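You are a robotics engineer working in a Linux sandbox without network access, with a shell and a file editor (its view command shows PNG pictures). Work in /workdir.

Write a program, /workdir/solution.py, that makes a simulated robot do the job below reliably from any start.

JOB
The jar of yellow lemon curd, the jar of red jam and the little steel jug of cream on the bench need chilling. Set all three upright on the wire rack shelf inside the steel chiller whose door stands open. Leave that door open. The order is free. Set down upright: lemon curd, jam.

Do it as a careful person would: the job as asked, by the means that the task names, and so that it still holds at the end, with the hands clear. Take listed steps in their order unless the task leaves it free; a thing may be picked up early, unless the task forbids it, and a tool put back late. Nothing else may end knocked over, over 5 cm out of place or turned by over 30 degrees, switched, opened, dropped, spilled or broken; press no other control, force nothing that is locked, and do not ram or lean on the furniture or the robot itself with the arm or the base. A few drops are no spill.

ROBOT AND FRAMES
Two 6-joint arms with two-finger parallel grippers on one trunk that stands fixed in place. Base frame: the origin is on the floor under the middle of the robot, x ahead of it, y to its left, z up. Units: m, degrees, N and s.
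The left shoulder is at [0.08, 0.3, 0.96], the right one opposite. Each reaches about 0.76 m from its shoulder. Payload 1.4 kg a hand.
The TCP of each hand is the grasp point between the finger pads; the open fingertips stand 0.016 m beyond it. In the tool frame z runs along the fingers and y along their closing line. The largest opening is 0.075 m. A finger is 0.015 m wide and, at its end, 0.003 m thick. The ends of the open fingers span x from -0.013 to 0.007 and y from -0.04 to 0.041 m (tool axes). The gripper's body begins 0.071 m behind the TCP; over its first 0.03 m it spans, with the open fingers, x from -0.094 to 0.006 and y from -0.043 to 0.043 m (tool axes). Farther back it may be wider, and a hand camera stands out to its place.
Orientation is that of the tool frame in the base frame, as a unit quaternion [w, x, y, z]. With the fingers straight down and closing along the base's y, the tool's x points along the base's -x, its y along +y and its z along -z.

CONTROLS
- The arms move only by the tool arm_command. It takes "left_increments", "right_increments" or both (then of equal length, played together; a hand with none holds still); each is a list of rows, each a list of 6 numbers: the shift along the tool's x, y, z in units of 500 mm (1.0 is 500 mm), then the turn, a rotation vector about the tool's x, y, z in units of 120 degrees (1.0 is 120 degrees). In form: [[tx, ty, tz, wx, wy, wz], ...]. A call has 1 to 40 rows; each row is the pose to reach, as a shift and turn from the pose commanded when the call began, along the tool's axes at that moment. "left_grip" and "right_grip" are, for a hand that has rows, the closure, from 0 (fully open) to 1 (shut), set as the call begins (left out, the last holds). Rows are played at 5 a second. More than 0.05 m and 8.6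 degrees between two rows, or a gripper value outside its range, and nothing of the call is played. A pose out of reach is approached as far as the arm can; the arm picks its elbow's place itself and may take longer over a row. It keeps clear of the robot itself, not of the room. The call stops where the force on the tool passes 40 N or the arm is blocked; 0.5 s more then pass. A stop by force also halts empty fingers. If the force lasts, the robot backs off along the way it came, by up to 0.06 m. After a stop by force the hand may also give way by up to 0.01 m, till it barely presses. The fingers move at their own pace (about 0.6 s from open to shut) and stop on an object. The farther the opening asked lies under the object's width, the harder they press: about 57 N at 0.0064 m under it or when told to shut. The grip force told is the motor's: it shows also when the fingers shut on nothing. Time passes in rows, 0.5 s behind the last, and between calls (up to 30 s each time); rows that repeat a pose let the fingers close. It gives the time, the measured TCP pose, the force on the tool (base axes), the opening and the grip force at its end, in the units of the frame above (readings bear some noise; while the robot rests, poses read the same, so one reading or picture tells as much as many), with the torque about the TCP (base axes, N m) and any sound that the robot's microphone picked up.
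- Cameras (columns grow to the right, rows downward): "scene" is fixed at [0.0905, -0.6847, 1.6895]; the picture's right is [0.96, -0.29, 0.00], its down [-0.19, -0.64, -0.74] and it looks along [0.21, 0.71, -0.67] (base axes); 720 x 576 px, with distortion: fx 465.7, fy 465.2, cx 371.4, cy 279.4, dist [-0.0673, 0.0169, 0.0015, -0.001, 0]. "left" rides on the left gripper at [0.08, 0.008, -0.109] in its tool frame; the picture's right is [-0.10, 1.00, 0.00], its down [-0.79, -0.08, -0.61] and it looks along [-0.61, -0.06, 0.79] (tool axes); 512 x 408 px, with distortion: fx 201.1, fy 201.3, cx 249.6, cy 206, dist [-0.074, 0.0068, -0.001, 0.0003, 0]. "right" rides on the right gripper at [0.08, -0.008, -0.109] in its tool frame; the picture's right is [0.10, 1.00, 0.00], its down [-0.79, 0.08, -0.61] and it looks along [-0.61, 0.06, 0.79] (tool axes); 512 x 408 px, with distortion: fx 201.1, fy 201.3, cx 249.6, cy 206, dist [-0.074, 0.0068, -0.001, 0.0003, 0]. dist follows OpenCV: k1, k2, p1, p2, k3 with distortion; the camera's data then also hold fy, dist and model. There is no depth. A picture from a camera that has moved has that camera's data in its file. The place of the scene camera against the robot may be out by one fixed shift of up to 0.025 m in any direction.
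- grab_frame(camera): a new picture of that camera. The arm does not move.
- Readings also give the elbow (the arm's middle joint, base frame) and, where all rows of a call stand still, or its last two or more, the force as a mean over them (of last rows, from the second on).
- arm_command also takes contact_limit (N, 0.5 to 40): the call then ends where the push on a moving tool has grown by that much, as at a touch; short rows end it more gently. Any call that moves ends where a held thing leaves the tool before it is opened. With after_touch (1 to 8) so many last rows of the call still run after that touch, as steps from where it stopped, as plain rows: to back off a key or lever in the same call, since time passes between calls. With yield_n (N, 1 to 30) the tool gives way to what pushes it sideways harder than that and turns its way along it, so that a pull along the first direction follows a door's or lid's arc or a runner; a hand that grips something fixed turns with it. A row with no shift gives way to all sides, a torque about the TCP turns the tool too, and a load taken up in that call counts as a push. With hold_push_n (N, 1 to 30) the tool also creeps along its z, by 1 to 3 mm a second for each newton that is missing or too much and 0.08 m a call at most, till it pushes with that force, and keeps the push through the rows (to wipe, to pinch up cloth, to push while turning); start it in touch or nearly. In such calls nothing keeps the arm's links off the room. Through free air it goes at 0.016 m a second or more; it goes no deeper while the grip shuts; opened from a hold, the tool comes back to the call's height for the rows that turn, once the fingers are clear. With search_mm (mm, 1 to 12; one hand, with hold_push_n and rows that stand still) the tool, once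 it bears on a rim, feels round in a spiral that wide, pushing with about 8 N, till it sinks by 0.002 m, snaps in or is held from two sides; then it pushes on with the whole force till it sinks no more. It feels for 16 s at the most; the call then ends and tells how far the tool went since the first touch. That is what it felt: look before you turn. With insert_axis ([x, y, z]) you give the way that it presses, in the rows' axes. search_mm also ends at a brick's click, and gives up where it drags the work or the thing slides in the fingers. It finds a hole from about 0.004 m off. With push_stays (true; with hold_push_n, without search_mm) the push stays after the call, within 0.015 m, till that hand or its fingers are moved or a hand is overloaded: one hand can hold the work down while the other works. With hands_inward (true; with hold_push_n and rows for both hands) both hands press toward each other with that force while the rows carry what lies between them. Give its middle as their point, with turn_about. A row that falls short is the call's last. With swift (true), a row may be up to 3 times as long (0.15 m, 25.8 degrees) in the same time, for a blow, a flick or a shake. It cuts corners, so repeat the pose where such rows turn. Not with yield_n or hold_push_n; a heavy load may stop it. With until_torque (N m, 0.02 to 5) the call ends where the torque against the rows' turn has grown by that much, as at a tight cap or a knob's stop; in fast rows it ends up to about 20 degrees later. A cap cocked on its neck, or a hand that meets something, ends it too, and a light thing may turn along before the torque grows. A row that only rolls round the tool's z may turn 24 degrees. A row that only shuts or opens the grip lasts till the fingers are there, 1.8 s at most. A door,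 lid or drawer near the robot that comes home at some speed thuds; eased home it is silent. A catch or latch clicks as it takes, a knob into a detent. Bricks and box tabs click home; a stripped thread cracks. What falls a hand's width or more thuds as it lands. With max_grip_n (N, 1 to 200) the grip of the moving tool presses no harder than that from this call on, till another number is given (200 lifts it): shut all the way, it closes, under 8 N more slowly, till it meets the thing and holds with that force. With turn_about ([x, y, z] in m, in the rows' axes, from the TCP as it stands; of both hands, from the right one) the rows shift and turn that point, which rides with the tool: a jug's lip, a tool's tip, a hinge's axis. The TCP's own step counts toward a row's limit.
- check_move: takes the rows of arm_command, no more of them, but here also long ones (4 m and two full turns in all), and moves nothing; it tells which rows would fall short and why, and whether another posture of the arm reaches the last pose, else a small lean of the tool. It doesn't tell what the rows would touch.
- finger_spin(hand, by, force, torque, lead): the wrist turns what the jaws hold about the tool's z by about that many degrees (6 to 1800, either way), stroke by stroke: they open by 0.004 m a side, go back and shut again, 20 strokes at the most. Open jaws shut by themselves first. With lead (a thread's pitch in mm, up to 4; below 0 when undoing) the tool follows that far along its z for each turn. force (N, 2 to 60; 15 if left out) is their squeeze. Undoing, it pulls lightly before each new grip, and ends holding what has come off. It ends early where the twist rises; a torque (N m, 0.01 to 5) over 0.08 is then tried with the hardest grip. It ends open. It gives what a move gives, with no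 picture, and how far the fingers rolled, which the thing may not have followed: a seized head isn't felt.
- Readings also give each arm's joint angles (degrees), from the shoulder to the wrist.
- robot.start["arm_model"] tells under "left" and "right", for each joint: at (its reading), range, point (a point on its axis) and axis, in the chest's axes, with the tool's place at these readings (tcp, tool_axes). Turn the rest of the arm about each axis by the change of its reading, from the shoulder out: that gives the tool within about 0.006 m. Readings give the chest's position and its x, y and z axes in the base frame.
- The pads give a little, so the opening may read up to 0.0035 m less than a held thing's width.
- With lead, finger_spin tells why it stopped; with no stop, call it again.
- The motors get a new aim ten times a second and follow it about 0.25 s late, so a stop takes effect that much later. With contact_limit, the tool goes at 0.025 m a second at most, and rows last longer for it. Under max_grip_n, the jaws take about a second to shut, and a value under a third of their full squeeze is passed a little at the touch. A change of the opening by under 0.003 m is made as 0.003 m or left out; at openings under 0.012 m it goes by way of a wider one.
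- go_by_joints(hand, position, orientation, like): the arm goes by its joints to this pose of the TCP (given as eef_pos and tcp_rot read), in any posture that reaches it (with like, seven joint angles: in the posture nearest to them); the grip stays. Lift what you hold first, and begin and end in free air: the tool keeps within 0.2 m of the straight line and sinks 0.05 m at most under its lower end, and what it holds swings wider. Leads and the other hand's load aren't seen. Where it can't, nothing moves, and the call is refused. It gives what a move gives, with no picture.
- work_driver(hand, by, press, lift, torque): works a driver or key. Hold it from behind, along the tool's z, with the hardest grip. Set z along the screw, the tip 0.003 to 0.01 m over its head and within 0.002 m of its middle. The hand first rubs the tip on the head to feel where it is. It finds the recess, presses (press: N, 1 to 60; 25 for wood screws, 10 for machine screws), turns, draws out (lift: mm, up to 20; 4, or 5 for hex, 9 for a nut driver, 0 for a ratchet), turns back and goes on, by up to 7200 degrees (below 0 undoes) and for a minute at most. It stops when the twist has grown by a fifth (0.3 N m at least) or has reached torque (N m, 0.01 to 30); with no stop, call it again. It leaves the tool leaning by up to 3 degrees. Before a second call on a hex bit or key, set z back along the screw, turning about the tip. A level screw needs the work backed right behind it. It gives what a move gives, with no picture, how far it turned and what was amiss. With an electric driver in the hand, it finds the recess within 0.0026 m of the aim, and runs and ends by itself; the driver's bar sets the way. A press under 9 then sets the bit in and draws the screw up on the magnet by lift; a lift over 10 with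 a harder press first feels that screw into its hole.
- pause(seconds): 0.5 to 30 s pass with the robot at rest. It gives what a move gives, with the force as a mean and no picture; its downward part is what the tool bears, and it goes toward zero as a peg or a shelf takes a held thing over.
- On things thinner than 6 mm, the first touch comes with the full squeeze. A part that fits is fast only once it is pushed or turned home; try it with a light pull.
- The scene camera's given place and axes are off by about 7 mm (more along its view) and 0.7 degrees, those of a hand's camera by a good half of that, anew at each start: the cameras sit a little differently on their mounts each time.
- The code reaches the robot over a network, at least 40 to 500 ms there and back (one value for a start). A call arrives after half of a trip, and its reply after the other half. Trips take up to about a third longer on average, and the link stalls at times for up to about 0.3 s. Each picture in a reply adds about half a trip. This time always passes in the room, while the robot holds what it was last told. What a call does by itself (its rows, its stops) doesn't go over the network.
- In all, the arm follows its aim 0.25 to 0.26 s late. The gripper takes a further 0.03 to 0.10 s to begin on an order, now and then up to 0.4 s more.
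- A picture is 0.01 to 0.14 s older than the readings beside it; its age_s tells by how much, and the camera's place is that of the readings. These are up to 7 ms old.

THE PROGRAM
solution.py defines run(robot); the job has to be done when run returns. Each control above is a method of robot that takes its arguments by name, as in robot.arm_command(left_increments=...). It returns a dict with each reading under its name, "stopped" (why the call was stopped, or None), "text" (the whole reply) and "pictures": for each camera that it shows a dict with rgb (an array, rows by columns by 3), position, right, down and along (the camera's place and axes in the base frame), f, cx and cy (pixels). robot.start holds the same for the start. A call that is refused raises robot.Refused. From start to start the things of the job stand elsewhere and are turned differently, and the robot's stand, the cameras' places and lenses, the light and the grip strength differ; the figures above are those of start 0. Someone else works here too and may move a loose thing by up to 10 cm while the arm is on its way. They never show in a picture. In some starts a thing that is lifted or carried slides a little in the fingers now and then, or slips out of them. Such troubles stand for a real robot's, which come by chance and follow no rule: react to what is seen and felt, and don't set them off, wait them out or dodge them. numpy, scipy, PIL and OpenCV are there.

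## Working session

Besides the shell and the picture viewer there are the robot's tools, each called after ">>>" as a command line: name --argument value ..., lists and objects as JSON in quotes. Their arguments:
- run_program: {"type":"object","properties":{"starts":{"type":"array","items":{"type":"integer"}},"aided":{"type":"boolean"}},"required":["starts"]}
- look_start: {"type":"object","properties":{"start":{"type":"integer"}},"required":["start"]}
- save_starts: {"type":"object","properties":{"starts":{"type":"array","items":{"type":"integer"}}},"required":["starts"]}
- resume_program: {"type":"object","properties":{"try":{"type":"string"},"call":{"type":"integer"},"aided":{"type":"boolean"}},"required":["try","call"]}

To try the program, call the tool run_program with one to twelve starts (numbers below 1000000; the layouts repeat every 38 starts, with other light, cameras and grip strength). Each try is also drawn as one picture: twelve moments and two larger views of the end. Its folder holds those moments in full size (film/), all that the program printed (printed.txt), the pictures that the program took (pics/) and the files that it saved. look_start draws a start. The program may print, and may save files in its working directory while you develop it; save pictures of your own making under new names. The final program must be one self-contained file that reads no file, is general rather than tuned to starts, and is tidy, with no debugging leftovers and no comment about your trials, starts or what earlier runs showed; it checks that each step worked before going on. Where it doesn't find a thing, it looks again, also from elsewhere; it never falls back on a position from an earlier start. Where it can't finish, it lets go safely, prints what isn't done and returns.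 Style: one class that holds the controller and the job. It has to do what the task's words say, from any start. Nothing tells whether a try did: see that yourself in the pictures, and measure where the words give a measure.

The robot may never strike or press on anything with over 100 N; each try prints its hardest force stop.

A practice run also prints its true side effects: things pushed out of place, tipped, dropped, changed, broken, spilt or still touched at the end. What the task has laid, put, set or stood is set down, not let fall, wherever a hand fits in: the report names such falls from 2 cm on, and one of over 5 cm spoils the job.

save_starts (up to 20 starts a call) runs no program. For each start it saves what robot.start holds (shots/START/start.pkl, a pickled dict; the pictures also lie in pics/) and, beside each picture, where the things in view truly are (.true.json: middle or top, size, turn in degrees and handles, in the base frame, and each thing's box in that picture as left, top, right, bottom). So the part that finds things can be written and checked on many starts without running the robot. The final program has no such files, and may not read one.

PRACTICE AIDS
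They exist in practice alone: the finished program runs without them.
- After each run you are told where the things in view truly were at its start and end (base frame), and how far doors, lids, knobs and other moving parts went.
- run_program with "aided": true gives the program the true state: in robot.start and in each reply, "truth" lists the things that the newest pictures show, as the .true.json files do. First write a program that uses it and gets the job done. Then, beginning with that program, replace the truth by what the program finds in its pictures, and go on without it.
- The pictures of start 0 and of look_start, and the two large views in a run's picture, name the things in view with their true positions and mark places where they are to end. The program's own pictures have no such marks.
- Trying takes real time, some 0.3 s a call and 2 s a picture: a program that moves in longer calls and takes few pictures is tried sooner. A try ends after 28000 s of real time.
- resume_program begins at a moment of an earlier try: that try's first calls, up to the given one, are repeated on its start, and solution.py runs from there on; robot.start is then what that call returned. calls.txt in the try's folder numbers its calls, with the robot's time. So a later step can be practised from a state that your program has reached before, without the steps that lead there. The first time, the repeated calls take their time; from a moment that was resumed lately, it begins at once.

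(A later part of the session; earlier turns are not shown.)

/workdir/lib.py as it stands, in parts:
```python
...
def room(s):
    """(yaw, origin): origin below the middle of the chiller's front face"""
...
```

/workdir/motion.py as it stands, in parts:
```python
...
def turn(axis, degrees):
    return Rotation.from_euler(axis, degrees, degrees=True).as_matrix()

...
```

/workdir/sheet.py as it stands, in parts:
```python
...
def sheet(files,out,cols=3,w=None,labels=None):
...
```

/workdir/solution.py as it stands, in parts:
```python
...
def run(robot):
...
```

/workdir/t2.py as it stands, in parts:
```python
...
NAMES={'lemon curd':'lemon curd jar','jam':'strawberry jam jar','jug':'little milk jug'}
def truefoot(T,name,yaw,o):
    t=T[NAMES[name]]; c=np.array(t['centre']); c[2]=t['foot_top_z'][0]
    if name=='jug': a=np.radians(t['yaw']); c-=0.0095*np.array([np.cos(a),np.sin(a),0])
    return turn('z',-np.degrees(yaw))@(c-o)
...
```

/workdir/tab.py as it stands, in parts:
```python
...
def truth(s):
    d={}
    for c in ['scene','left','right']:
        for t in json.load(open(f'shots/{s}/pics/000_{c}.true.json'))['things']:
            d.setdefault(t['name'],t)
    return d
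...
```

```bash
cd /workdir && cat vision.py && cat detect.py
```

```text
import cv2
import numpy as np
from types import SimpleNamespace
from scipy.ndimage import gaussian_filter1d, map_coordinates, maximum_filter1d
from scipy.spatial.transform import Rotation

STEP, BRIGHT, DARK = 0, 1, 2
SOLIDS = np.array([
    [[0.002, -0.248, 0.922], [0.44, -0.222, 1.398]], [[0.002, 0.222, 0.922], [0.44, 0.248, 1.398]],
    [[0.002, -0.248, 1.292], [0.44, 0.248, 1.398]], [[0.002, -0.248, 0.922], [0.44, 0.248, 0.948]],
    [[0.012, -0.826, 0.922], [0.5, -0.337, 1.29]], [[0.033, -0.827, 0.922], [0.5, -0.333, 1.397]],
    [[-0.53, 0.217, 0.923], [-0.038, 0.244, 1.286]], [[-0.128, -2.0, 0.0], [0.6, 0.3, 0.897]]])
GEO = dict(top=1.40, hb=1.291, w=0.25, wi=0.22, sb=0.921, st=0.95, dep=0.44, dy=0.034, dz0=1.3325, dz1=1.3575, rz=1.0565, rx0=0.014, rx1=0.397, rw=0.215,
           px=0.03, py0=-0.33, py1=-0.83, pdx=0.01, pdz1=1.288, pdz0=0.922, pdy0=-0.332, pdy1=-0.828, piy0=-0.38, piy1=-0.78, piz0=0.96, piz1=1.25,
           bx=-0.13, dx0=-0.035, dx1=-0.533, doy=0.212, doz0=0.922, doz1=1.288, fx=0.398, fz=1.18, f1=0.0745, f2=0.0495, f3=0.0245)

def room_edges(geo=GEO, counts=None):
    g = SimpleNamespace(**geo)
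    lines = []
    def frame(x, y0, y1, z0, z1, weight=1.0):
        corners = [(x, y0, z0), (x, y1, z0), (x, y1, z1), (x, y0, z1)]
        lines.extend((a, b, STEP, weight) for a, b in zip(corners, corners[1:] + corners[:1]))
    frame(0, -g.w, g.w, g.sb, g.top)
    frame(0, -g.wi, g.wi, g.st, g.hb)
    frame(-0.002, -g.dy, g.dy, g.dz0, g.dz1, 3)
    frame(g.px - 0.002, -0.58 - g.dy, -0.58 + g.dy, g.dz0, g.dz1, 3)
    frame(g.px, g.py1, g.py0, g.pdz1 + 0.005, g.top)
    frame(g.pdx, g.pdy1, g.pdy0, g.pdz0, g.pdz1)
    frame(g.pdx, g.piy1, g.piy0, g.piz0, g.piz1)
    lines += [((0, y, g.top), (g.dep, y, g.top), STEP, 0.5) for y in (-g.w, g.w)]
    lines += [((g.px, g.py0, g.top), (0.47, g.py0, g.top), STEP, 0.5), ((g.bx, 0.25, 0.9), (g.bx, -1.0, 0.9), STEP, 0.7)]
    lines += [((g.rx0, -g.rw, g.rz), (g.rx0, g.rw, g.rz), BRIGHT, 1)]
    lines += [((g.dx0, g.doy, z), (g.dx1, g.doy, z), STEP, 0.3) for z in (g.doz0, g.doz1)]
    rows = []
    N=[]
    for i,(a, b, kind, weight) in enumerate(lines):
        a, b = np.array(a, float), np.array(b, float)
        length = np.linalg.norm(b - a)
        count = max(2, round(length * weight / 0.016)) if counts is None else counts[i]; N.append(count)
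        rows += [(*(a + (i + 0.5) / count * (b - a)), *((b - a) / length), kind) for i in range(count)]
    for radius, count in ((g.f1, 24), (g.f2, 16), (g.f3, 8)):
        for angle in np.arange(count) * 2 * np.pi / count:
            rows.append((g.fx, radius * np.cos(angle), g.fz + radius * np.sin(angle), 0, -np.sin(angle), np.cos(angle), DARK))
    return np.array(rows),N

EDGES,COUNTS = room_edges()

def make_view(picture, position, axes):
    shade = np.log(cv2.GaussianBlur(picture["rgb"].astype(np.float32), (0, 0), 0.7) + 14)
    return SimpleNamespace(rgb=picture["rgb"], shade=shade, grey=shade.mean(2), position=position, axes=axes,
                           focal=np.array([picture["f"], picture["fy"]]), centre=np.array([picture["cx"], picture["cy"]]),
                           dist=np.array(picture["dist"], float), free=np.ones(shade.shape[:2], np.uint8))

def moved(view, change, pivot):
    spin = Rotation.from_rotvec(change[3:]).as_matrix()
    return SimpleNamespace(**{**vars(view), "position": pivot + change[:3] + spin @ (view.position - pivot), "axes": spin @ view.axes})

def project(view, points):
    local = (points - view.position) @ view.axes
    depth = np.maximum(local[..., 2], 1e-3)
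    x, y = local[..., 0] / depth, local[..., 1] / depth
    k1, k2, p1, p2, k3 = view.dist
    r2 = np.minimum(x * x + y * y, 5.0)
    gain = 1 + r2 * (k1 + r2 * (k2 + r2 * k3))
    bent = [x * gain + 2 * p1 * x * y + p2 * (r2 + 2 * x * x), y * gain + 2 * p2 * x * y + p1 * (r2 + 2 * y * y)]
    return np.stack(bent, -1) * view.focal + view.centre

def rays(view, pixels):
    matrix = np.array([[view.focal[0], 0, view.centre[0]], [0, view.focal[1], view.centre[1]], [0, 0, 1]])
    flat = cv2.undistortPointsIter(np.reshape(pixels, (-1, 1, 2)).astype(float), matrix, view.dist, None, None, (3, 30, 1e-7))
    return np.c_[flat[:, 0], np.ones(len(flat))] @ view.axes.T

def lookup(image, pixels, order=1):
    return map_coordinates(image, [pixels[..., 1], pixels[..., 0]], order=order, mode="nearest")

def in_sight(view, points):
    pixels = project(view, points)
    height, width = view.grey.shape
    seen = ((points - view.position) @ view.axes[:, 2] > 0.02) & (pixels.min(-1) > 3)
    seen &= (pixels[..., 0] < width - 4) & (pixels[..., 1] < height - 4)
    seen &= lookup(view.free, pixels, 0) > 0
    ray = (view.position - points)[..., None, :] + 1e-9
    near, far = (SOLIDS[:, 0] - points[..., None, :]) / ray, (SOLIDS[:, 1] - points[..., None, :]) / ray
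    enter, leave = np.minimum(near, far).max(-1), np.maximum(near, far).min(-1)
    return seen & ~((enter < leave) & (leave > 0) & (enter < 1)).any(-1)

def hide_hand(view, tcp, axes, opening):
    half = opening / 2
    parts = [[(x, y, z) for x in (-0.094, 0.006) for y in (-0.045, 0.045) for z in (-0.063, -0.09)],
             [(x, y, z) for x in (-0.075, -0.012) for y in (-0.032, 0.032) for z in (-0.09, -0.15)]]
    for s in (-1, 1):
        parts.append([(x, s * y, z) for x in (-0.094, 0.006) for y in (half, half + 0.027) for z in (-0.046, -0.07)]
                     + [(x, s * y, 0.016) for x in (-0.008, 0.006) for y in (half, half + 0.003)])
    for corners in parts:
        pixels = project(view, tcp + np.array(corners) @ axes.T)
        cv2.fillConvexPoly(view.free, cv2.convexHull(pixels.round().astype(np.int32)), 0)
    view.free = cv2.erode(view.free, np.ones((13, 13), np.uint8))

def edge_profiles(view, edges, reach):
    pixels = project(view, edges[:, :3])
    tangent = project(view, edges[:, :3] + 1e-3 * edges[:, 3:6]) - pixels
    tangent /= np.linalg.norm(tangent, axis=1, keepdims=True) + 1e-9
    normal = tangent[:, ::-1] * [-1, 1]
    spots = pixels[:, None] + np.arange(-reach - 3, reach + 3.1, 0.5)[:, None] * normal[:, None]
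    strip = np.mean([lookup(view.grey, spots + slide * tangent[:, None]) for slide in (-2.4, -0.8, 0.8, 2.4)], 0)
    middle, before, after = strip[:, 6:-6], strip[:, 1:-11], strip[:, 11:-1]
    kind = edges[:, 6:7]
    answer = np.where(kind == STEP, np.abs(strip[:, 8:-4] - strip[:, 4:-8]), np.where(kind == BRIGHT, middle - np.maximum(before, after), np.minimum(before, after) - middle))
    answer = np.maximum(answer - 0.02, 0) * lookup(view.free, spots[:, 6:-6], 0)
    peaks = (answer >= maximum_filter1d(answer, 5, axis=1)) * answer / (answer + 0.06)
    return pixels, normal, peaks

def widen(peaks, sigma):
    reach = int(2.5 * sigma / 0.5) + 1
    padded = np.pad(peaks, ((0, 0), (reach, reach)))
    wide = np.zeros_like(peaks)
    for shift in range(2 * reach + 1):
        np.maximum(wide, padded[:, shift:shift + peaks.shape[1]] * np.exp(-0.5 * ((shift - reach) * 0.5 / sigma) ** 2), out=wide)
    return wide

def register(view, pivot, spread, rng, edges=EDGES, sight=in_sight):
    change = np.zeros(6)
    for reach, blurs, scale in ((40, (6, 4, 3, 2, 1.5), 1.0), (14, (2, 1.5, 1.2), 0.25), (6, (1.0, 0.8, 0.8), 0.08)):
        now = moved(view, change, pivot)
        seen = edges[sight(now, edges[:, :3])]
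        if len(seen) < 30:
            return view, change, 0.0, 0
        pixels, normal, peaks = edge_profiles(now, seen, reach)
        slope = np.stack([((project(moved(view, change + 1e-4 * unit, pivot), seen[:, :3]) - pixels) * normal).sum(1) / 1e-4 for unit in np.eye(6)])
        shape = np.linalg.inv(np.diag(1 / spread ** 2) + slope @ slope.T / len(seen) / 20 ** 2)
        tries = rng.normal(size=(4000 if scale == 1 else 1000, 6)) * spread * scale
        tries[0] = 0
        for blur in blurs:
            wide = widen(peaks, blur)
            wide -= wide.mean(1, keepdims=True) * (scale == 1)
            index = np.clip(np.rint(2 * (tries @ slope + reach)).astype(int), 0, wide.shape[1] - 1)
            score = wide[np.arange(len(seen)), index].sum(1) - 1.0 * (((change + tries) / spread) ** 2).sum(1)
            best = tries[np.argsort(-score)[:40 if scale == 1 else 10]]
            shape = np.linalg.cholesky(np.linalg.inv(np.diag(1 / (0.4 * spread) ** 2) + slope @ slope.T / len(seen) / (0.35 * blur) ** 2))
            tries = np.concatenate([best, np.repeat(best, 50, 0) + rng.normal(size=(len(best) * 50, 6)) @ shape.T])
        change = change + best[0]
    return moved(view, change, pivot), change, score.max() / len(seen), len(seen)
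from vision import *
from motion import turn, UP, BENCH, RACK
SWITCHES = {"green": np.array([-0.005, -0.17, 1.346]), "red": np.array([0.025, -0.75, 1.346])}
JAR = SimpleNamespace(radius=0.038, height=0.115, walls=[(0.0325, 0.101, 0.0325, 0.114, 5), (0.0378, 0.01, 0.0378, 0.076, 6)],
                      rims=[(0.0325, 0.115, True, 14), (0.0325, 0.099, False, 14), (0.036, 0.001, False, 6)])
JUG = SimpleNamespace(radius=0.027, height=0.06, walls=[(0.0265, 0.004, 0.0229, 0.058, 10)],
                      rims=[(0.0225, 0.06, True, 12), (0.0265, 0.0, False, 14)])
SHAPES = {"lemon curd": JAR, "jam": JAR, "jug": JUG}
BINS = 12

def ramp(value, low, high):
    return np.clip((value - low) / (high - low), 0, 1)

def add_features(view):
    y, x = np.mgrid[-5:6, -5:6]
    answers = []
    for angle in np.arange(BINS) * np.pi / BINS:
        along, across = x * np.cos(angle) + y * np.sin(angle), y * np.cos(angle) - x * np.sin(angle)
        kernel = across * np.exp(-0.5 * (across / 0.8) ** 2 - 0.5 * (along / 1.8) ** 2)
        slopes = cv2.filter2D(view.shade, -1, 2 * kernel / np.abs(kernel).sum())
        answers.append(np.sqrt((slopes ** 2).mean(2)))
    answers = np.array(answers)
    answers = np.maximum(answers - 1.3 * np.roll(answers, BINS // 2, 0) - 0.012, 0)
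    view.sharp = np.sqrt(answers / (answers + 0.25))
    wide = [cv2.GaussianBlur(cv2.dilate(layer, np.ones((3, 3))), (0, 0), 0.8) for layer in answers / (answers + 0.05)]
    view.wide = np.array([layer - cv2.blur(layer, (21, 21)) for layer in wide])
    red, green, blue = view.shade.transpose(2, 0, 1)
    ruddy, warm = red - green, green - blue
    ruddy, warm = ruddy - np.median(ruddy), warm - np.median(warm)
    view.gold = ramp(warm, 0.15, 0.4) * ramp(ruddy, 0.0, 0.08) * ramp(ruddy, 0.55, 0.4)
    view.red = ramp(ruddy, 0.25, 0.5) * ramp(warm, 0.3, 0.1)
    view.green = ramp(ruddy, -0.25, -0.5)
    view.yellow = ramp(warm, 0.3, 0.6) * ramp(ruddy, 0.2, 0.1)
    return view

def edge_answer(view, layers, points, tangents, order=0):
    pixels = project(view, points)
    heading = project(view, points + 1e-3 * tangents) - pixels
    bins = np.rint(np.arctan2(heading[..., 1], heading[..., 0]) / np.pi * BINS) % BINS
    return map_coordinates(layers, [bins, pixels[..., 1], pixels[..., 0]], order=order)

def find_chiller(picture, position, axes, rng):
    view = add_features(make_view(picture, position, axes))
    edges = EDGES[EDGES[:, 6] == STEP]
    guesses = []
    for colour, switch in SWITCHES.items():
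        _, _, stats, centres = cv2.connectedComponentsWithStats((getattr(view, colour) > 0.9).astype(np.uint8))
        for area, pixel in zip(stats[1:, 4], centres[1:]):
            ray = rays(view, pixel)[0]
            for drop in np.arange(-0.03, 0.031, 0.01):
                distance = (switch[2] + drop - position[2]) / ray[2]
                if not (distance > 0.1 and 1e-4 < area * (distance / view.focal[0]) ** 2 < 1.2e-3):
                    continue
                for yaw in np.arange(-90, 90, 2.0):
                    spin = turn("z", -yaw)
                    guess = SimpleNamespace(**{**vars(view), "position": switch - spin @ (distance * ray), "axes": spin @ axes})
                    if guess.position[0] < -0.02:
                        guesses.append((edge_answer(guess, view.wide, edges[:, :3], edges[:, 3:6]).sum(), guess))
    best = None
    for _, guess in sorted(guesses, key=lambda pair: -pair[0])[:4]:
        fit, _, match, count = register(guess, SWITCHES["green"], np.array([0.015] * 3 + [0.012, 0.012, 0.025]), rng)
        if match > 0.25 and (best is None or match * count > best[0]):
            best = match * count, fit, match
    if best is None:
        return None
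    spin = axes @ best[1].axes.T
    room = turn("z", np.degrees(np.arctan2(spin[1, 0] - spin[0, 1], spin[0, 0] + spin[1, 1])))
    return room, (position - room @ best[1].position) * [1, 1, 0], best[1], best[2]

def around(view, feet, radius, height, angle):
    """Points on upright circles about the feet, at angles from the side that faces the camera."""
    to_camera = view.position - feet
    angle = np.arctan2(to_camera[:, 1], to_camera[:, 0])[:, None] + angle
    outward = np.stack([np.cos(angle), np.sin(angle), 0 * angle], -1)
    return feet[:, None] + np.reshape(radius, (-1, 1)) * outward + np.reshape(height, (-1, 1)) * UP, outward

def outline(view, feet, shape):
    distance = np.linalg.norm((view.position - feet)[:, :2], axis=1, keepdims=True)
    points, tangents = [], []
    for r0, z0, r1, z1, count in shape.walls:
        for side in (-1, 1):
            radius = np.linspace(r0, r1, count)
            wall, outward = around(view, feet, radius, np.linspace(z0, z1, count), side * np.arccos(np.minimum(radius / distance, 1)))
            points.append(wall)
            tangents.append(UP + outward * (r1 - r0) / (z1 - z0))
    for radius, height, is_top, count in shape.rims:
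        angle = np.linspace(-1.25, 1.25, count)
        if is_top and view.position[2] > feet[0, 2] + height:
            angle = np.r_[angle, angle + np.pi]
        rim, outward = around(view, feet, radius, height, angle)
        points.append(rim)
        tangents.append(np.cross(UP, outward))
    return np.concatenate(points, 1), np.concatenate(tangents, 1)

def likeness(view, name, feet):
    points, tangents = outline(view, feet, SHAPES[name])
    seen = in_sight(view, points[:, ::6]).mean(1)
    pixels = project(view, points)
    score = (edge_answer(view, view.wide, points, tangents) * lookup(view.free, pixels, 0)).mean(1)
    if name != "jug":
        angle = np.linspace(-1, 1, 5)
        lid = project(view, around(view, feet, 0.0325, np.repeat([0.104, 0.112], 5), np.tile(angle, 2))[0])
        body = project(view, around(view, feet, 0.036, np.repeat([0.02, 0.04, 0.06], 5), np.tile(angle, 3))[0])
        filling = view.red if name == "jam" else np.maximum(view.yellow, view.green)
        score = score + 0.6 * np.sqrt(lookup(view.gold, lid, 0).mean(1) * lookup(filling, body, 0).mean(1)) - 0.25
    return score * np.minimum(1.3 * seen, 1), seen

def grid(centre, reach, step):
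    x, y = np.meshgrid(*[np.arange(-r, r + step / 2, step) for r in np.broadcast_to(reach, 2)])
    return centre + np.stack([x.ravel(), y.ravel(), 0 * x.ravel()], 1)

def sharpen(views, name, foot):
    for reach, step in ((0.008, 0.001), (0.001, 0.00025)):
        feet = grid(foot, reach, step)
        score = 0
        for view in views:
            points, tangents = outline(view, feet, SHAPES[name])
            score = score + (edge_answer(view, view.sharp, points, tangents, 1) * lookup(view.free, project(view, points), 0)).mean(1)
        foot = feet[np.argmax(score)]
    return foot
```

```bash
cd /workdir && cat lib.py tab.py sheet.py hv.py m4.py t2.py; tail -60 solution.py
```

```text
import json,pickle,os,numpy as np,cv2
from scipy.spatial.transform import Rotation as Rot
from scipy.optimize import least_squares
from tab import truth
np.set_printoptions(precision=4,suppress=True,linewidth=170)
STARTS=[s for s in range(38) if s!=34]; ALL=[s for s in range(76) if s%38!=34]
def start(s): return pickle.load(open(f'shots/{s}/start.pkl','rb'))
class Cam:
    def __init__(s,p):
        s.p=np.array(p['position'],float); R=np.array([p['right'],p['down'],p['along']],float).T
        u,_,v=np.linalg.svd(R); s.R=u@v
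        s.K=np.array([[p['f'],0,p['cx']],[0,p.get('fy',p['f']),p['cy']],[0,0,1.]]); s.d=np.array(p.get('dist',[0]*5),float); s.rgb=p.get('rgb')
    def moved(s,x):
        import copy; c=copy.copy(s); c.p=s.p+x[:3]; c.R=Rot.from_rotvec(x[3:6]).as_matrix()@s.R; return c
    def proj(s,P):
        P=np.atleast_2d(np.asarray(P,float)); q=(P-s.p)@s.R; z=np.maximum(q[:,2],1e-3); x=q[:,0]/z; y=q[:,1]/z
        r2=np.minimum(x*x+y*y,6); k1,k2,p1,p2,k3=s.d; g=1+k1*r2+k2*r2*r2+k3*r2**3
        xd=x*g+2*p1*x*y+p2*(r2+2*x*x); yd=y*g+p1*(r2+2*y*y)+2*p2*x*y
        return np.stack([s.K[0,0]*xd+s.K[0,2],s.K[1,1]*yd+s.K[1,2]],1)
    def ray(s,uv):
        uv=np.atleast_2d(np.asarray(uv,float))
        n=cv2.undistortPointsIter(uv[:,None,:],s.K,s.d,None,None,(3,40,1e-9))[:,0]
        d=np.c_[n,np.ones(len(n))]@s.R.T; return d/np.linalg.norm(d,axis=1,keepdims=True)
    def hit(s,uv,ax,val):
        d=s.ray(uv); return s.p+d*((val-s.p[ax])/d[:,ax])[:,None]
def room(s):
    """(yaw, origin): origin below the middle of the chiller's front face"""
    d=truth(s)
    if 'blast chiller door' in d:
        t=d['blast chiller door']; pv=np.array(t['pivot']); v=pv[:2]-np.array(t['centre'][:2]); yaw=np.radians(round(np.degrees(np.arctan2(v[1],v[0])-np.arctan2(.017,.247))/5)*5)
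        R=Rot.from_euler('z',yaw).as_matrix(); o=pv+R@[0.037,-0.246,0]
    else:
        t=d['blast chiller shelf']; yaw=np.radians(t['yaw']-90); R=Rot.from_euler('z',yaw).as_matrix(); o=np.array(t['top'])+R@[-0.17,0,0]
    o[2]=0; return yaw,o
def roomcam(s,c='scene'):
    cam=Cam(start(s)['pictures'][c]); yaw,o=room(s); R=Rot.from_euler('z',yaw).as_matrix()
    cam.p=R.T@(cam.p-o); cam.R=R.T@cam.R; return cam
import json,pickle,glob,os,numpy as np
def truth(s):
    d={}
    for c in ['scene','left','right']:
        for t in json.load(open(f'shots/{s}/pics/000_{c}.true.json'))['things']:
            d.setdefault(t['name'],t)
    return d
if __name__=='__main__':
  names=set()
  for s in sorted(int(x) for x in os.listdir('shots')):
    if not os.path.exists(f'shots/{s}/start.pkl'): continue
    d=truth(s); st=pickle.load(open(f'shots/{s}/start.pkl','rb'))
    names|=set(d)
    def g(n):
        t=d.get(n)
        return (t['centre'][:2],t['yaw']) if t else None
    dr=d.get('blast chiller door')
    print(s,'jug',g('little milk jug'),'curd',g('lemon curd jar'),'jam',g('strawberry jam jar'),'| door',dr and (dr['pivot'],dr['now'],dr['centre'][:2]),'sw',d.get('blast chiller switch',{}).get('pivot'))
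    print('      L',st['left_eef_pos'],'R',st['right_eef_pos'],'chest',st['chest position'],'cam',st['pictures']['scene']['position'],st['pictures']['scene']['along'],st['pictures']['scene']['f'],st['pictures']['left']['f'])
  print(names)
import cv2,sys,numpy as np,os
def sheet(files,out,cols=3,w=None,labels=None):
    ims=[]
    for i,f in enumerate(files):
        im=cv2.imread(f) if isinstance(f,str) else f.copy()
        if w: im=cv2.resize(im,(w,int(im.shape[0]*w/im.shape[1])),interpolation=cv2.INTER_AREA if w<im.shape[1] else cv2.INTER_CUBIC)
        if labels: cv2.putText(im,str(labels[i]),(5,22),0,0.7,(0,255,255),2)
        ims.append(im)
    H=max(i.shape[0] for i in ims);W=max(i.shape[1] for i in ims)
    rows=(len(ims)+cols-1)//cols
    S=np.zeros((rows*H,cols*W,3),np.uint8)
    for i,im in enumerate(ims): S[i//cols*H:i//cols*H+im.shape[0],i%cols*W:i%cols*W+im.shape[1]]=im
    cv2.imwrite(out,S)
from vision import *
from motion import *
import pickle,sys,time
np.set_printoptions(precision=3,suppress=True,linewidth=170)
def handview(h,st,pic,origin,axes=np.eye(3)):
    A=np.array([pic['right'],pic['down'],pic['along']]).T; u,_,v=np.linalg.svd(A); A=u@v
    R=axes.T@Rotation.from_quat(np.roll(st[h+'_tcp_rot'],-1)).as_matrix(); p=axes.T@(np.array(st[h+'_eef_pos'])-origin)
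    v=make_view(pic,axes.T@(np.array(pic['position'])-origin),axes.T@A); hide_hand(v,p,R,st[h+'_gripper_width']); return v,p,R
def draw(v,edges=EDGES,k=1.5,flip=True):
    im=cv2.resize(v.rgb[...,::-1],None,fx=k,fy=k,interpolation=cv2.INTER_CUBIC); im=(255*(im/255.)**(1/1.3)).astype(np.uint8).copy()
    P=edges[in_sight(v,edges[:,:3]),:3]
    for u in (project(v,P)+.5)*k-.5: cv2.circle(im,tuple(np.round(u*16).astype(int)),20,(0,0,255),-1,cv2.LINE_AA,4)
    return im[::-1,::-1].copy() if flip else im
if __name__=='__main__':
    from sheet import sheet
    ims=[]; keep=[]
    for run in('005_start37','005_start1'):
        o,log=pickle.load(open(f'runs/{run}/log.pkl','rb'))
        for h,g,st,r in log:
            v,p,R=handview(h,st,r['pictures'][h],o); t=time.time()
            w,ch,q,n=register(v,p,np.array([.008]*3+[.045]*3),np.random.default_rng(0))
            print(h,g,'dp',(ch[:3]*1e3).round(0),'rot(room)',np.degrees(ch[3:]).round(1),'(tool)',np.degrees(R.T@ch[3:]).round(1),round(q,2),n,round(time.time()-t,2))
            ims.append(draw(w,k=1.25)); keep.append((w,p))
    sheet([ims[i] for i in(0,1,4,6,8,11)],'pics/a.png',3)
from hv import *
import lib
from sheet import sheet
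def toolview(h,pic):
    s=SIDE[h]; A=np.array([[-.0987*s,.9951,0],[-.787,-.078*s,-.612],[-.609,-.0603*s,.791]]).T; u,_,v=np.linalg.svd(A)
    return make_view(pic,np.array([.08,.008*s,-.109]),u@v)
o,log=pickle.load(open('runs/005_start37/log.pkl','rb'))
v=toolview('left',log[2][3]['pictures']['left'])
def hit(px,ax,val):
    d=rays(v,np.array(px,float)); return v.position+d*((val-v.position[ax])/d[:,ax])[:,None]
print(1e3*hit([(194,183),(173,207),(110,268),(311,173),(333,200),(393,240)],0,.006)); print(1e3*hit([(199.5,195),(199.5,270)],1,-.0375),1e3*hit([(306,185),(318,270)],1,.0375))
def fe(p):
    L=[((.006,p[0],.015),(.006,p[1],-.008),8),((.006,p[2],-.012),(.006,p[3],-.042),10),((p[4],.0375,.008),(p[5],.0375,-.035),12),((-.002,.0375,p[6]),(-.002,.040,p[6]),2)]
    rows=[]
    for s in(-1,1):
        for a,b,n in L:
            a=np.array(a)*[1,s,1];b=np.array(b)*[1,s,1]
            rows+=[(*(a+(i+.5)/n*(b-a)),*((b-a)/np.linalg.norm(b-a)),0) for i in range(n)]
    return np.array(rows)
V=[toolview(h,lib.start(s)['pictures'][h]) for s in lib.STARTS for h in SIDE]
p=np.array([.040,.0455,.047,.0635,-.01,-.055,.021]); rng=np.random.default_rng(0); yes=lambda v,P:np.ones(len(P),bool)
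for it in range(4):
    E=fe(p); R=[register(v,np.zeros(3),np.array([.003]*3+[.003]*3),rng,E,yes) for v in V]
    J=[(fe(p+1e-4*u)-E)[:,:3]/1e-4 for u in np.eye(7)]; A=[];B=[]
    for i,(w,ch,q,_) in enumerate(R):
        px,n,pk=edge_profiles(w,E,4); ok=pk.max(1)>.3; d=np.argmax(pk,1)/2-4
        Jg=np.stack([((project(w,E[:,:3]+1e-4*j)-px)*n).sum(1)/1e-4 for j in J],1); Jp=np.zeros((len(px),3*len(V)))
        Jp[:,3*i:3*i+3]=np.stack([((project(moved(w,1e-4*u,np.zeros(3)),E[:,:3])-px)*n).sum(1)/1e-4 for u in np.eye(6)[:3]],1); A.append(np.c_[Jg,Jp][ok]);B.append(d[ok])
    A=np.vstack(A);B=np.concatenate(B);w=np.ones(len(B)); C=np.array([r[1] for r in R]); L=np.r_[np.full(7,1/.005**2),np.full(3*len(V),1/.002**2)]
    for _ in range(6):
        x=np.linalg.solve(A.T@(A*w[:,None])+np.diag(L),A.T@(w*B)-L*np.r_[np.zeros(7),C[:,:3].ravel()]); r=B-A@x; w=1/(1+(r/.6)**2)
    p=p+x[:7]; print(p*1e3,np.median(abs(r)),'mean',C.mean(0)*1e3,'std',C.std(0)*1e3,np.min([r[2] for r in R]))
ims=[]
for i in np.argsort([r[2] for r in R])[[0,1,2,40]]:
    w=R[i][0]; im=cv2.resize(w.rgb[...,::-1],None,fx=2,fy=2); im=(255*(im/255.)**.55).astype(np.uint8).copy()
    for u in (project(w,E[:,:3])+.5)*2-.5: cv2.circle(im,tuple(np.round(u*16).astype(int)),20,(0,0,255),-1,cv2.LINE_AA,4)
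    ims.append(im[300:620,160:880])
sheet(ims,'pics/a.png',2)
for run in('005_start37','005_start1'):
    o,log=pickle.load(open(f'runs/{run}/log.pkl','rb'))
    for H in SIDE:
        C=np.array([register(toolview(h,r['pictures'][h]),np.zeros(3),np.array([.003]*3+[.003]*3),rng,E,yes)[1] for h,g,st,r in log if h==H])*1e3; print(run,H,C.mean(0),C.std(0))
from detect import *
from hv import draw
import lib,time,pickle
from motion import box_distance,FURNITURE
np.set_printoptions(precision=3,suppress=True,linewidth=170)
NAMES={'lemon curd':'lemon curd jar','jam':'strawberry jam jar','jug':'little milk jug'}
def truefoot(T,name,yaw,o):
    t=T[NAMES[name]]; c=np.array(t['centre']); c[2]=t['foot_top_z'][0]
    if name=='jug': a=np.radians(t['yaw']); c-=0.0095*np.array([np.cos(a),np.sin(a),0])
    return turn('z',-np.degrees(yaw))@(c-o)
def cam(p):
    A=np.array([p['right'],p['down'],p['along']]).T; u,_,v=np.linalg.svd(A); return np.array(p['position']),u@v
if __name__=='__main__':
  F=grid(np.array([-0.015,-0.27,0.9]),(0.105,0.48),0.003); F=F[box_distance(F+[0,0,.06],FURNITURE)>0.02]
  for s in lib.ALL:
    p=lib.start(s)['pictures']['scene']; t=time.time(); r=find_chiller(p,*cam(p),np.random.default_rng(0)); yaw,o=lib.room(s)
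    if r is None: print(s,'NONE'); continue
    R,org,v,q=r; out=f"{s} yaw {np.degrees(np.arctan2(R[1,0],R[0,0])-yaw):.1f} o {((org-o)[:2]*1e3).round()} q {q:.2f} t {time.time()-t:.1f}"
    for n in NAMES:
        sc,seen=likeness(v,n,F); f=sharpen([v],n,F[np.argmax(sc)]); e=f-truefoot(lib.truth(s),n,yaw,o); out+=f" | {np.linalg.norm(e)*1e3:.0f} {sc.max():.2f}/{sc[np.linalg.norm(F-f,axis=1)>.03].max():.2f}"
    print(out,f'{time.time()-t:.1f}',flush=True)
        apart = np.linalg.norm(centres[:, ::2, None] - theirs[0, ::2], axis=-1) - sizes[::2] - 0.02
        gap[:, ::2] = np.minimum(gap[:, ::2], apart.min(-1))
        return np.minimum((gap - radii).min(1), slack)
    def route(self, hand, goal, margin=0.04):
        start = self.pose(hand)
        scale = np.array([1, 1, 1, 0.003, 0.003])
        def cost(vias, n):
            nodes = np.concatenate([np.broadcast_to(start, (len(vias), 1, 5)), vias, np.broadcast_to(goal, (len(vias), 1, 5))], 1)
            t = ((np.arange(n) + 0.5) / n)[:, None]
            poses = nodes[:, :-1, None] * (1 - t) + nodes[:, 1:, None] * t
            gaps = self.clearance(hand, poses.reshape(-1, 5)).reshape(poses.shape[:3])
            length = np.linalg.norm(np.diff(nodes, axis=1) * scale, axis=-1)
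            short = np.maximum(margin - gaps, 0) / margin
            return (length * (1 + 30 * (short ** 2).mean(-1))).sum(1) + 2 * short.max((1, 2)) ** 2, gaps.min((1, 2))
        best = np.linspace(start, goal, 4)[1:3]
        score, gap = cost(best[None], 14)
        if gap[0] < margin:
            for spread in (0.12, 0.12, 0.08, 0.08, 0.05, 0.03, 0.02):
                vias = best + spread / scale * self.rng.normal(size=(40, 2, 5)) * self.rng.uniform(0.2, 1, (40, 2, 1))
                vias[0] = best
                best = vias[np.argmin(cost(vias, 8)[0])]
            score, gap = cost(best[None], 25)
        return [*best, goal], gap[0]
    def follow(self, hand, poses, step=0.03, **options):
        nodes = [self.pose(hand), *poses]
        rows = []
        for a, b in zip(nodes, nodes[1:]):
            count = max(np.linalg.norm((b - a)[:3]) / step, np.linalg.norm((b - a)[3:]) / (200 * step))
            rows.extend(np.linspace(a, b, int(count) + 2)[1:])
        rows.append(rows[-1])
        position, axes = self.read(hand)
        for first in range(0, len(rows), 40):
            part = np.array(rows[first:first + 40])
            aims = tool_axes(part[:, 3], part[:, 4])
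            steps = np.c_[(part[:, :3] - position) @ axes / 0.5, Rotation.from_matrix(axes.T @ aims).as_rotvec(degrees=True) / 120]
            self.state = self.robot.arm_command(**{hand + "_increments": steps.tolist()}, **options)
            position, axes = part[-1, :3], aims[-1]
            if self.state["stopped"]:
                return False
        return True

def run(robot):
    import pickle
    a=Arms(robot); T={t['name']:t for t in robot.start['truth']}
    a.axes=np.eye(3); a.origin=np.array(T['blast chiller door']['pivot'])+[0.037,-0.246,-0.92]
    for n in ('lemon curd jar','strawberry jam jar','little milk jug'):
        c=np.array(T[n]['centre'])-a.origin; a.posts.append([c[0],c[1],0.045,T[n]['foot_top_z'][1]])
    log=[]
    cu=a.posts[0]; ju=a.posts[2]; ja=a.posts[1]
    G=[('left',[-.15,0.0,1.15,-10,25]),('left',[-.08,.08,1.18,0,0]),('left',[-.08,0,1.18,0,0]),('left',[-.08,-.1,1.18,-15,0]),('left',[0.02,-.05,1.165,0,0]),('left',[-.08,-.05,1.13,-10,20]),('left',[-.17,-.2,1.15,-25,30]),
       ('left',[cu[0]-.11,cu[1]+.04,1.03,-20,5]),('left',[cu[0]-.06,cu[1]+.022,1.01,-20,5]),('left',[-.1,.08,1.15,0,20]),
       ('right',[-.18,-.42,1.15,10,30]),('right',[ja[0]-.11,ja[1],1.02,0,5]),('right',[ja[0]-.06,ja[1],1.01,0,5]),('right',[ju[0]-.1,ju[1]-.0,1.0,0,25]),('right',[ju[0]-.06,ju[1]-.0,0.97,0,25]),('right',[-.17,-.25,1.15,30,20])]
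    for h,g in G:
        g=np.array(g,float); path,gap=a.route(h,g); print(h,g,'gap',round(gap,3))
        if gap<0.008 and len(log): continue
        ok=a.follow(h,path); print(ok,(a.pose(h)-g).round(3))
        r=robot.grab_frame(camera=h)
        if not log: print(r['text'],list(r))
        log.append((h,g,a.state,r))
    pickle.dump((a.origin,log),open('log.pkl','wb'))
```

View /workdir/start0/pics/000_scene.png

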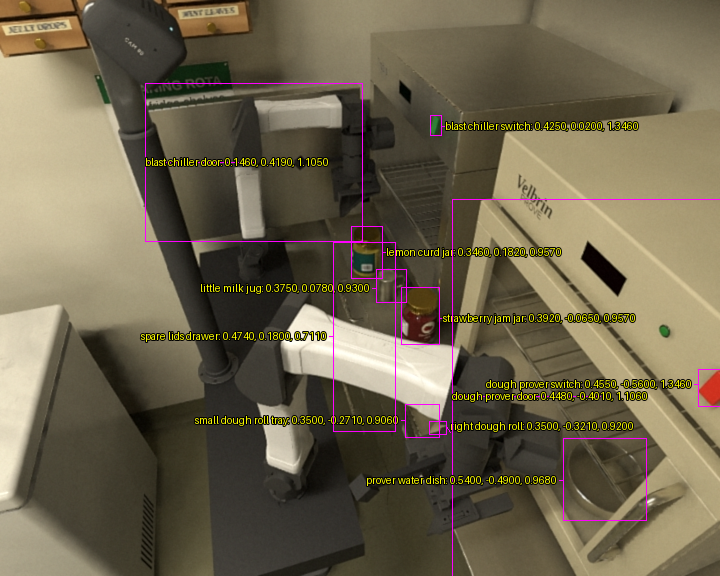

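```bash
cd /workdir && python -c "
import lib,numpy as np
from t2 import *
for s in lib.STARTS:
    yaw,o=lib.room(s); T=lib.truth(s); R=turn('z',-np.degrees(yaw))
    out=f'{s:2d} robot {(-R@o)[:2].round(2)} yaw {np.degrees(yaw):.0f}'
    for n in NAMES:
        try: out+=f' | {truefoot(T,n,yaw,o)[:2].round(3)}'
        except Exception as e: out+=' | ?'
    out+=f' h {T[NAMES[\"jug\"]][\"yaw\"]-np.degrees(yaw):.0f}'
    print(out)
print(lib.truth(0))
"
```

```text
 0 robot [-0.43 -0.19] yaw 0 | [-0.084 -0.008] | [-0.038 -0.255] | [-0.064 -0.111] h -4
 1 robot [-0.58 -0.34] yaw 0 | [-0.07 -0.17] | [-0.036 -0.457] | [-0.079 -0.359] h 41
 2 robot [-0.53 -0.19] yaw 0 | [-0.056 -0.13 ] | [-0.063 -0.369] | [-0.09  -0.266] h -12
 3 robot [-0.58 -0.34] yaw 0 | [-0.078 -0.157] | [-0.037 -0.453] | [-0.106 -0.337] h -17
 4 robot [-0.43 -0.19] yaw 0 | [-0.065  0.033] | [-0.067 -0.242] | [-0.069 -0.094] h -178
 5 robot [-0.43 -0.19] yaw 0 | [-0.062  0.026] | [-0.066 -0.252] | [-0.079 -0.123] h -89
 6 robot [-0.48 -0.24] yaw 0 | [-0.067 -0.168] | [-0.063 -0.467] | [ 0.016 -0.303] h 99
 7 robot [-0.58 -0.34] yaw 0 | [-0.041 -0.122] | [-0.053 -0.374] | [-0.058 -0.233] h -113
 8 robot [-0.43 -0.19] yaw 0 | [-0.084 -0.044] | [-0.08  -0.289] | [-0.082 -0.189] h 103
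 9 robot [-0.53 -0.24] yaw 0 | [-0.043  0.015] | [-0.052 -0.208] | [-0.069 -0.086] h -136
10 robot [-0.53 -0.29] yaw 0 | [-0.051 -0.115] | [-0.093 -0.488] | [-0.071 -0.25 ] h -34
11 robot [-0.58 -0.34] yaw 0 | [-0.038 -0.011] | [-0.077 -0.351] | [-0.071 -0.238] h -90
12 robot [-0.58 -0.44] yaw 0 | [-0.042 -0.03 ] | [-0.054 -0.317] | [-0.058 -0.159] h 96
13 robot [-0.43 -0.19] yaw 0 | [-0.07   0.021] | [ 0.059 -0.291] | [-0.075 -0.148] h 37
14 robot [-0.58 -0.34] yaw 0 | [-0.059 -0.122] | [-0.068 -0.47 ] | [-0.045 -0.356] h -86
15 robot [-0.53 -0.19] yaw 0 | [-0.047 -0.247] | [-0.085 -0.535] | [-0.087 -0.384] h 153
16 robot [-0.58 -0.44] yaw 0 | [-0.065  0.043] | [-0.066 -0.258] | [-0.074 -0.146] h -78
17 robot [-0.48 -0.44] yaw 0 | [-0.039 -0.246] | [-0.031 -0.475] | [-0.047 -0.355] h -17
18 robot [-0.53 -0.29] yaw 0 | [-0.056 -0.001] | [-0.097 -0.233] | [-0.079 -0.116] h -61
19 robot [-0.58 -0.34] yaw 0 | [-0.079  0.027] | [-0.085 -0.266] | [-0.088 -0.131] h 99
20 robot [-0.53 -0.19] yaw 0 | [-0.055 -0.153] | [-0.033 -0.457] | [-0.055 -0.338] h 169
21 robot [-0.58 -0.44] yaw 45 | [-0.079  0.027] | [-0.033 -0.334] | [-0.088 -0.22 ] h 16
22 robot [-0.53 -0.19] yaw 0 | [-0.087 -0.188] | [-0.065 -0.438] | [-0.04  -0.318] h -144
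23 robot [-0.58 -0.34] yaw 0 | [-0.086 -0.188] | [-0.091 -0.535] | [-0.048 -0.418] h -140
24 robot [-0.53 -0.24] yaw 0 | [-0.041 -0.216] | [-0.084 -0.469] | [-0.083 -0.35 ] h 125
25 robot [-0.53 -0.29] yaw 0 | [-0.095 -0.284] | [-0.037 -0.538] | [-0.067 -0.433] h 13
26 robot [-0.53 -0.19] yaw 0 | [-0.041  0.037] | [-0.092 -0.278] | [-0.041 -0.078] h -136
27 robot [-0.48 -0.24] yaw 0 | [-0.067 -0.243] | [-0.064 -0.506] | [-0.027 -0.39 ] h -86
28 robot [-0.53 -0.29] yaw 0 | [-0.094 -0.253] | [-0.055 -0.478] | [-0.037 -0.38 ] h 177
29 robot [-0.53 -0.19] yaw 0 | [-0.06  -0.102] | [-0.036 -0.471] | [-0.077 -0.308] h 145
30 robot [-0.48 -0.24] yaw 0 | [-0.045 -0.255] | [-0.054 -0.541] | [-0.043 -0.433] h 24
31 robot [-0.58 -0.34] yaw 0 | [-0.039  0.008] | [-0.05  -0.212] | [-0.067 -0.121] h 19
32 robot [-0.58 -0.44] yaw 0 | [-0.094  0.064] | [-0.099 -0.262] | [-0.039 -0.114] h -109
33 robot [-0.58 -0.44] yaw 0 | [-0.067 -0.187] | [-0.065 -0.441] | [ 0.013 -0.286] h 11
35 robot [-0.58 -0.19] yaw 0 | [-0.04  -0.231] | [-0.03  -0.551] | [-0.089 -0.456] h 83
36 robot [-0.53 -0.19] yaw 0 | [-0.08   0.047] | [-0.078 -0.249] | [-0.08  -0.134] h -46
37 robot [-0.53 -0.29] yaw 0 | [-0.052 -0.23 ] | [-0.073 -0.463] | [-0.022 -0.348] h 97
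{'little milk jug': {'name': 'little milk jug', 'centre': [0.375, 0.078, 0.93], 'size': [0.073, 0.054, 0.06], 'yaw': -4.0, 'tilt': 0, 'foot_top_z': [0.9, 0.96], 'box': [376, 269, 406, 302]}, 'lemon curd jar': {'name': 'lemon curd jar', 'centre': [0.346, 0.182, 0.957], 'size': [0.076, 0.076, 0.115], 'yaw': -105.0, 'tilt': 0, 'foot_top_z': [0.9, 1.015], 'box': [351, 226, 382, 278]}, 'strawberry jam jar': {'name': 'strawberry jam jar', 'centre': [0.392, -0.065, 0.957], 'size': [0.076, 0.076, 0.115], 'yaw': 8.0, 'tilt': 0, 'foot_top_z': [0.9, 1.015], 'box': [401, 287, 439, 344]}, 'blast chiller door': {'name': 'blast chiller door', 'centre': [0.146, 0.419, 1.105], 'handles': [[-0.063, 0.476, 1.155]], 'moves': 'turns', 'axis': [0.0, 0.0, -1.0], 'pivot': [0.393, 0.436, 0.92], 'now': 90.0, 'shut_open': [0.0, 100.0], 'box': [145, 83, 362, 241]}, 'right dough roll': {'name': 'right dough roll', 'centre': [0.35, -0.321, 0.92], 'size': [0.066, 0.066, 0.032], 'yaw': 90.0, 'tilt': 0, 'foot_top_z': [0.904, 0.936], 'box': [429, 421, 446, 434]}, 'dough prover door': {'name': 'dough prover door', 'centre': [0.448, -0.401, 1.106], 'handles': [[0.398, -0.6, 1.155]], 'moves': 'turns', 'axis': [0.0, 0.0, -1.0], 'pivot': [0.438, -0.144, 0.92], 'now': 0.0, 'shut_open': [0.0, 100.0], 'box': [452, 199, 748, 588]}, 'small dough roll tray': {'name': 'small dough roll tray', 'centre': [0.35, -0.271, 0.906], 'size': [0.2, 0.09, 0.012], 'yaw': -90.0, 'tilt': 0, 'foot_top_z': [0.9, 0.912], 'box': [405, 404, 439, 437]}, 'left dough roll': {'name': 'left dough roll', 'centre': [0.35, -0.221, 0.92], 'size': [0.066, 0.066, 0.032], 'yaw': 90.0, 'tilt': 0, 'foot_top_z': [0.904, 0.936]}, 'prover water dish': {'name': 'prover water dish', 'centre': [0.54, -0.49, 0.968], 'size': [0.12, 0.114, 0.035], 'yaw': 90.0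, 'tilt': 0, 'foot_top_z': [0.95, 0.985], 'box': [563, 438, 646, 520]}, 'water jug': {'name': 'water jug', 'centre': [0.386, -0.747, 0.965], 'size': [0.152, 0.103, 0.13], 'yaw': -130.0, 'tilt': 0, 'foot_top_z': [0.9, 1.03]}, 'spare lids drawer': {'name': 'spare lids drawer', 'centre': [0.474, 0.18, 0.711], 'handles': [[0.281, 0.18, 0.805]], 'moves': 'slides', 'axis': [-1.0, 0.0, 0.0], 'now': 0.0, 'shut_open': [0.0, 0.42], 'box': [333, 242, 395, 431]}, 'dough prover switch': {'name': 'dough prover switch', 'centre': [0.455, -0.56, 1.346], 'handles': [[0.451, -0.56, 1.345]], 'moves': 'turns', 'axis': [0.0, -1.0, 0.0], 'pivot': [0.458, -0.56, 1.345], 'now': 0.0, 'shut_open': [0.0, 24.0], 'box': [698, 369, 737, 406]}, 'blast chiller switch': {'name': 'blast chiller switch', 'centre': [0.425, 0.02, 1.346], 'handles': [[0.421, 0.02, 1.345]], 'moves': 'turns', 'axis': [0.0, -1.0, 0.0], 'pivot': [0.428, 0.02, 1.345], 'now': 0.0, 'shut_open': [0.0, 24.0], 'box': [430, 115, 441, 135]}}
```

```bash
cd /workdir && cat > t3.py <<'E'
from hv import *
from sheet import sheet
ims=[];lab=[]
for run in('005_start37','005_start1'):
    o,log=pickle.load(open(f'runs/{run}/log.pkl','rb'))
    for i in (7,8,11,12,13,14):
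        h,g,st,r=log[i]; ims.append(r['pictures'][h]['rgb'][::-1,::-1,::-1].copy()); lab.append(f'{run[-2:]} {i}')
sheet(ims,'pics/a.png',3,labels=lab)
E
python t3.py
```

```text
(no output)
```

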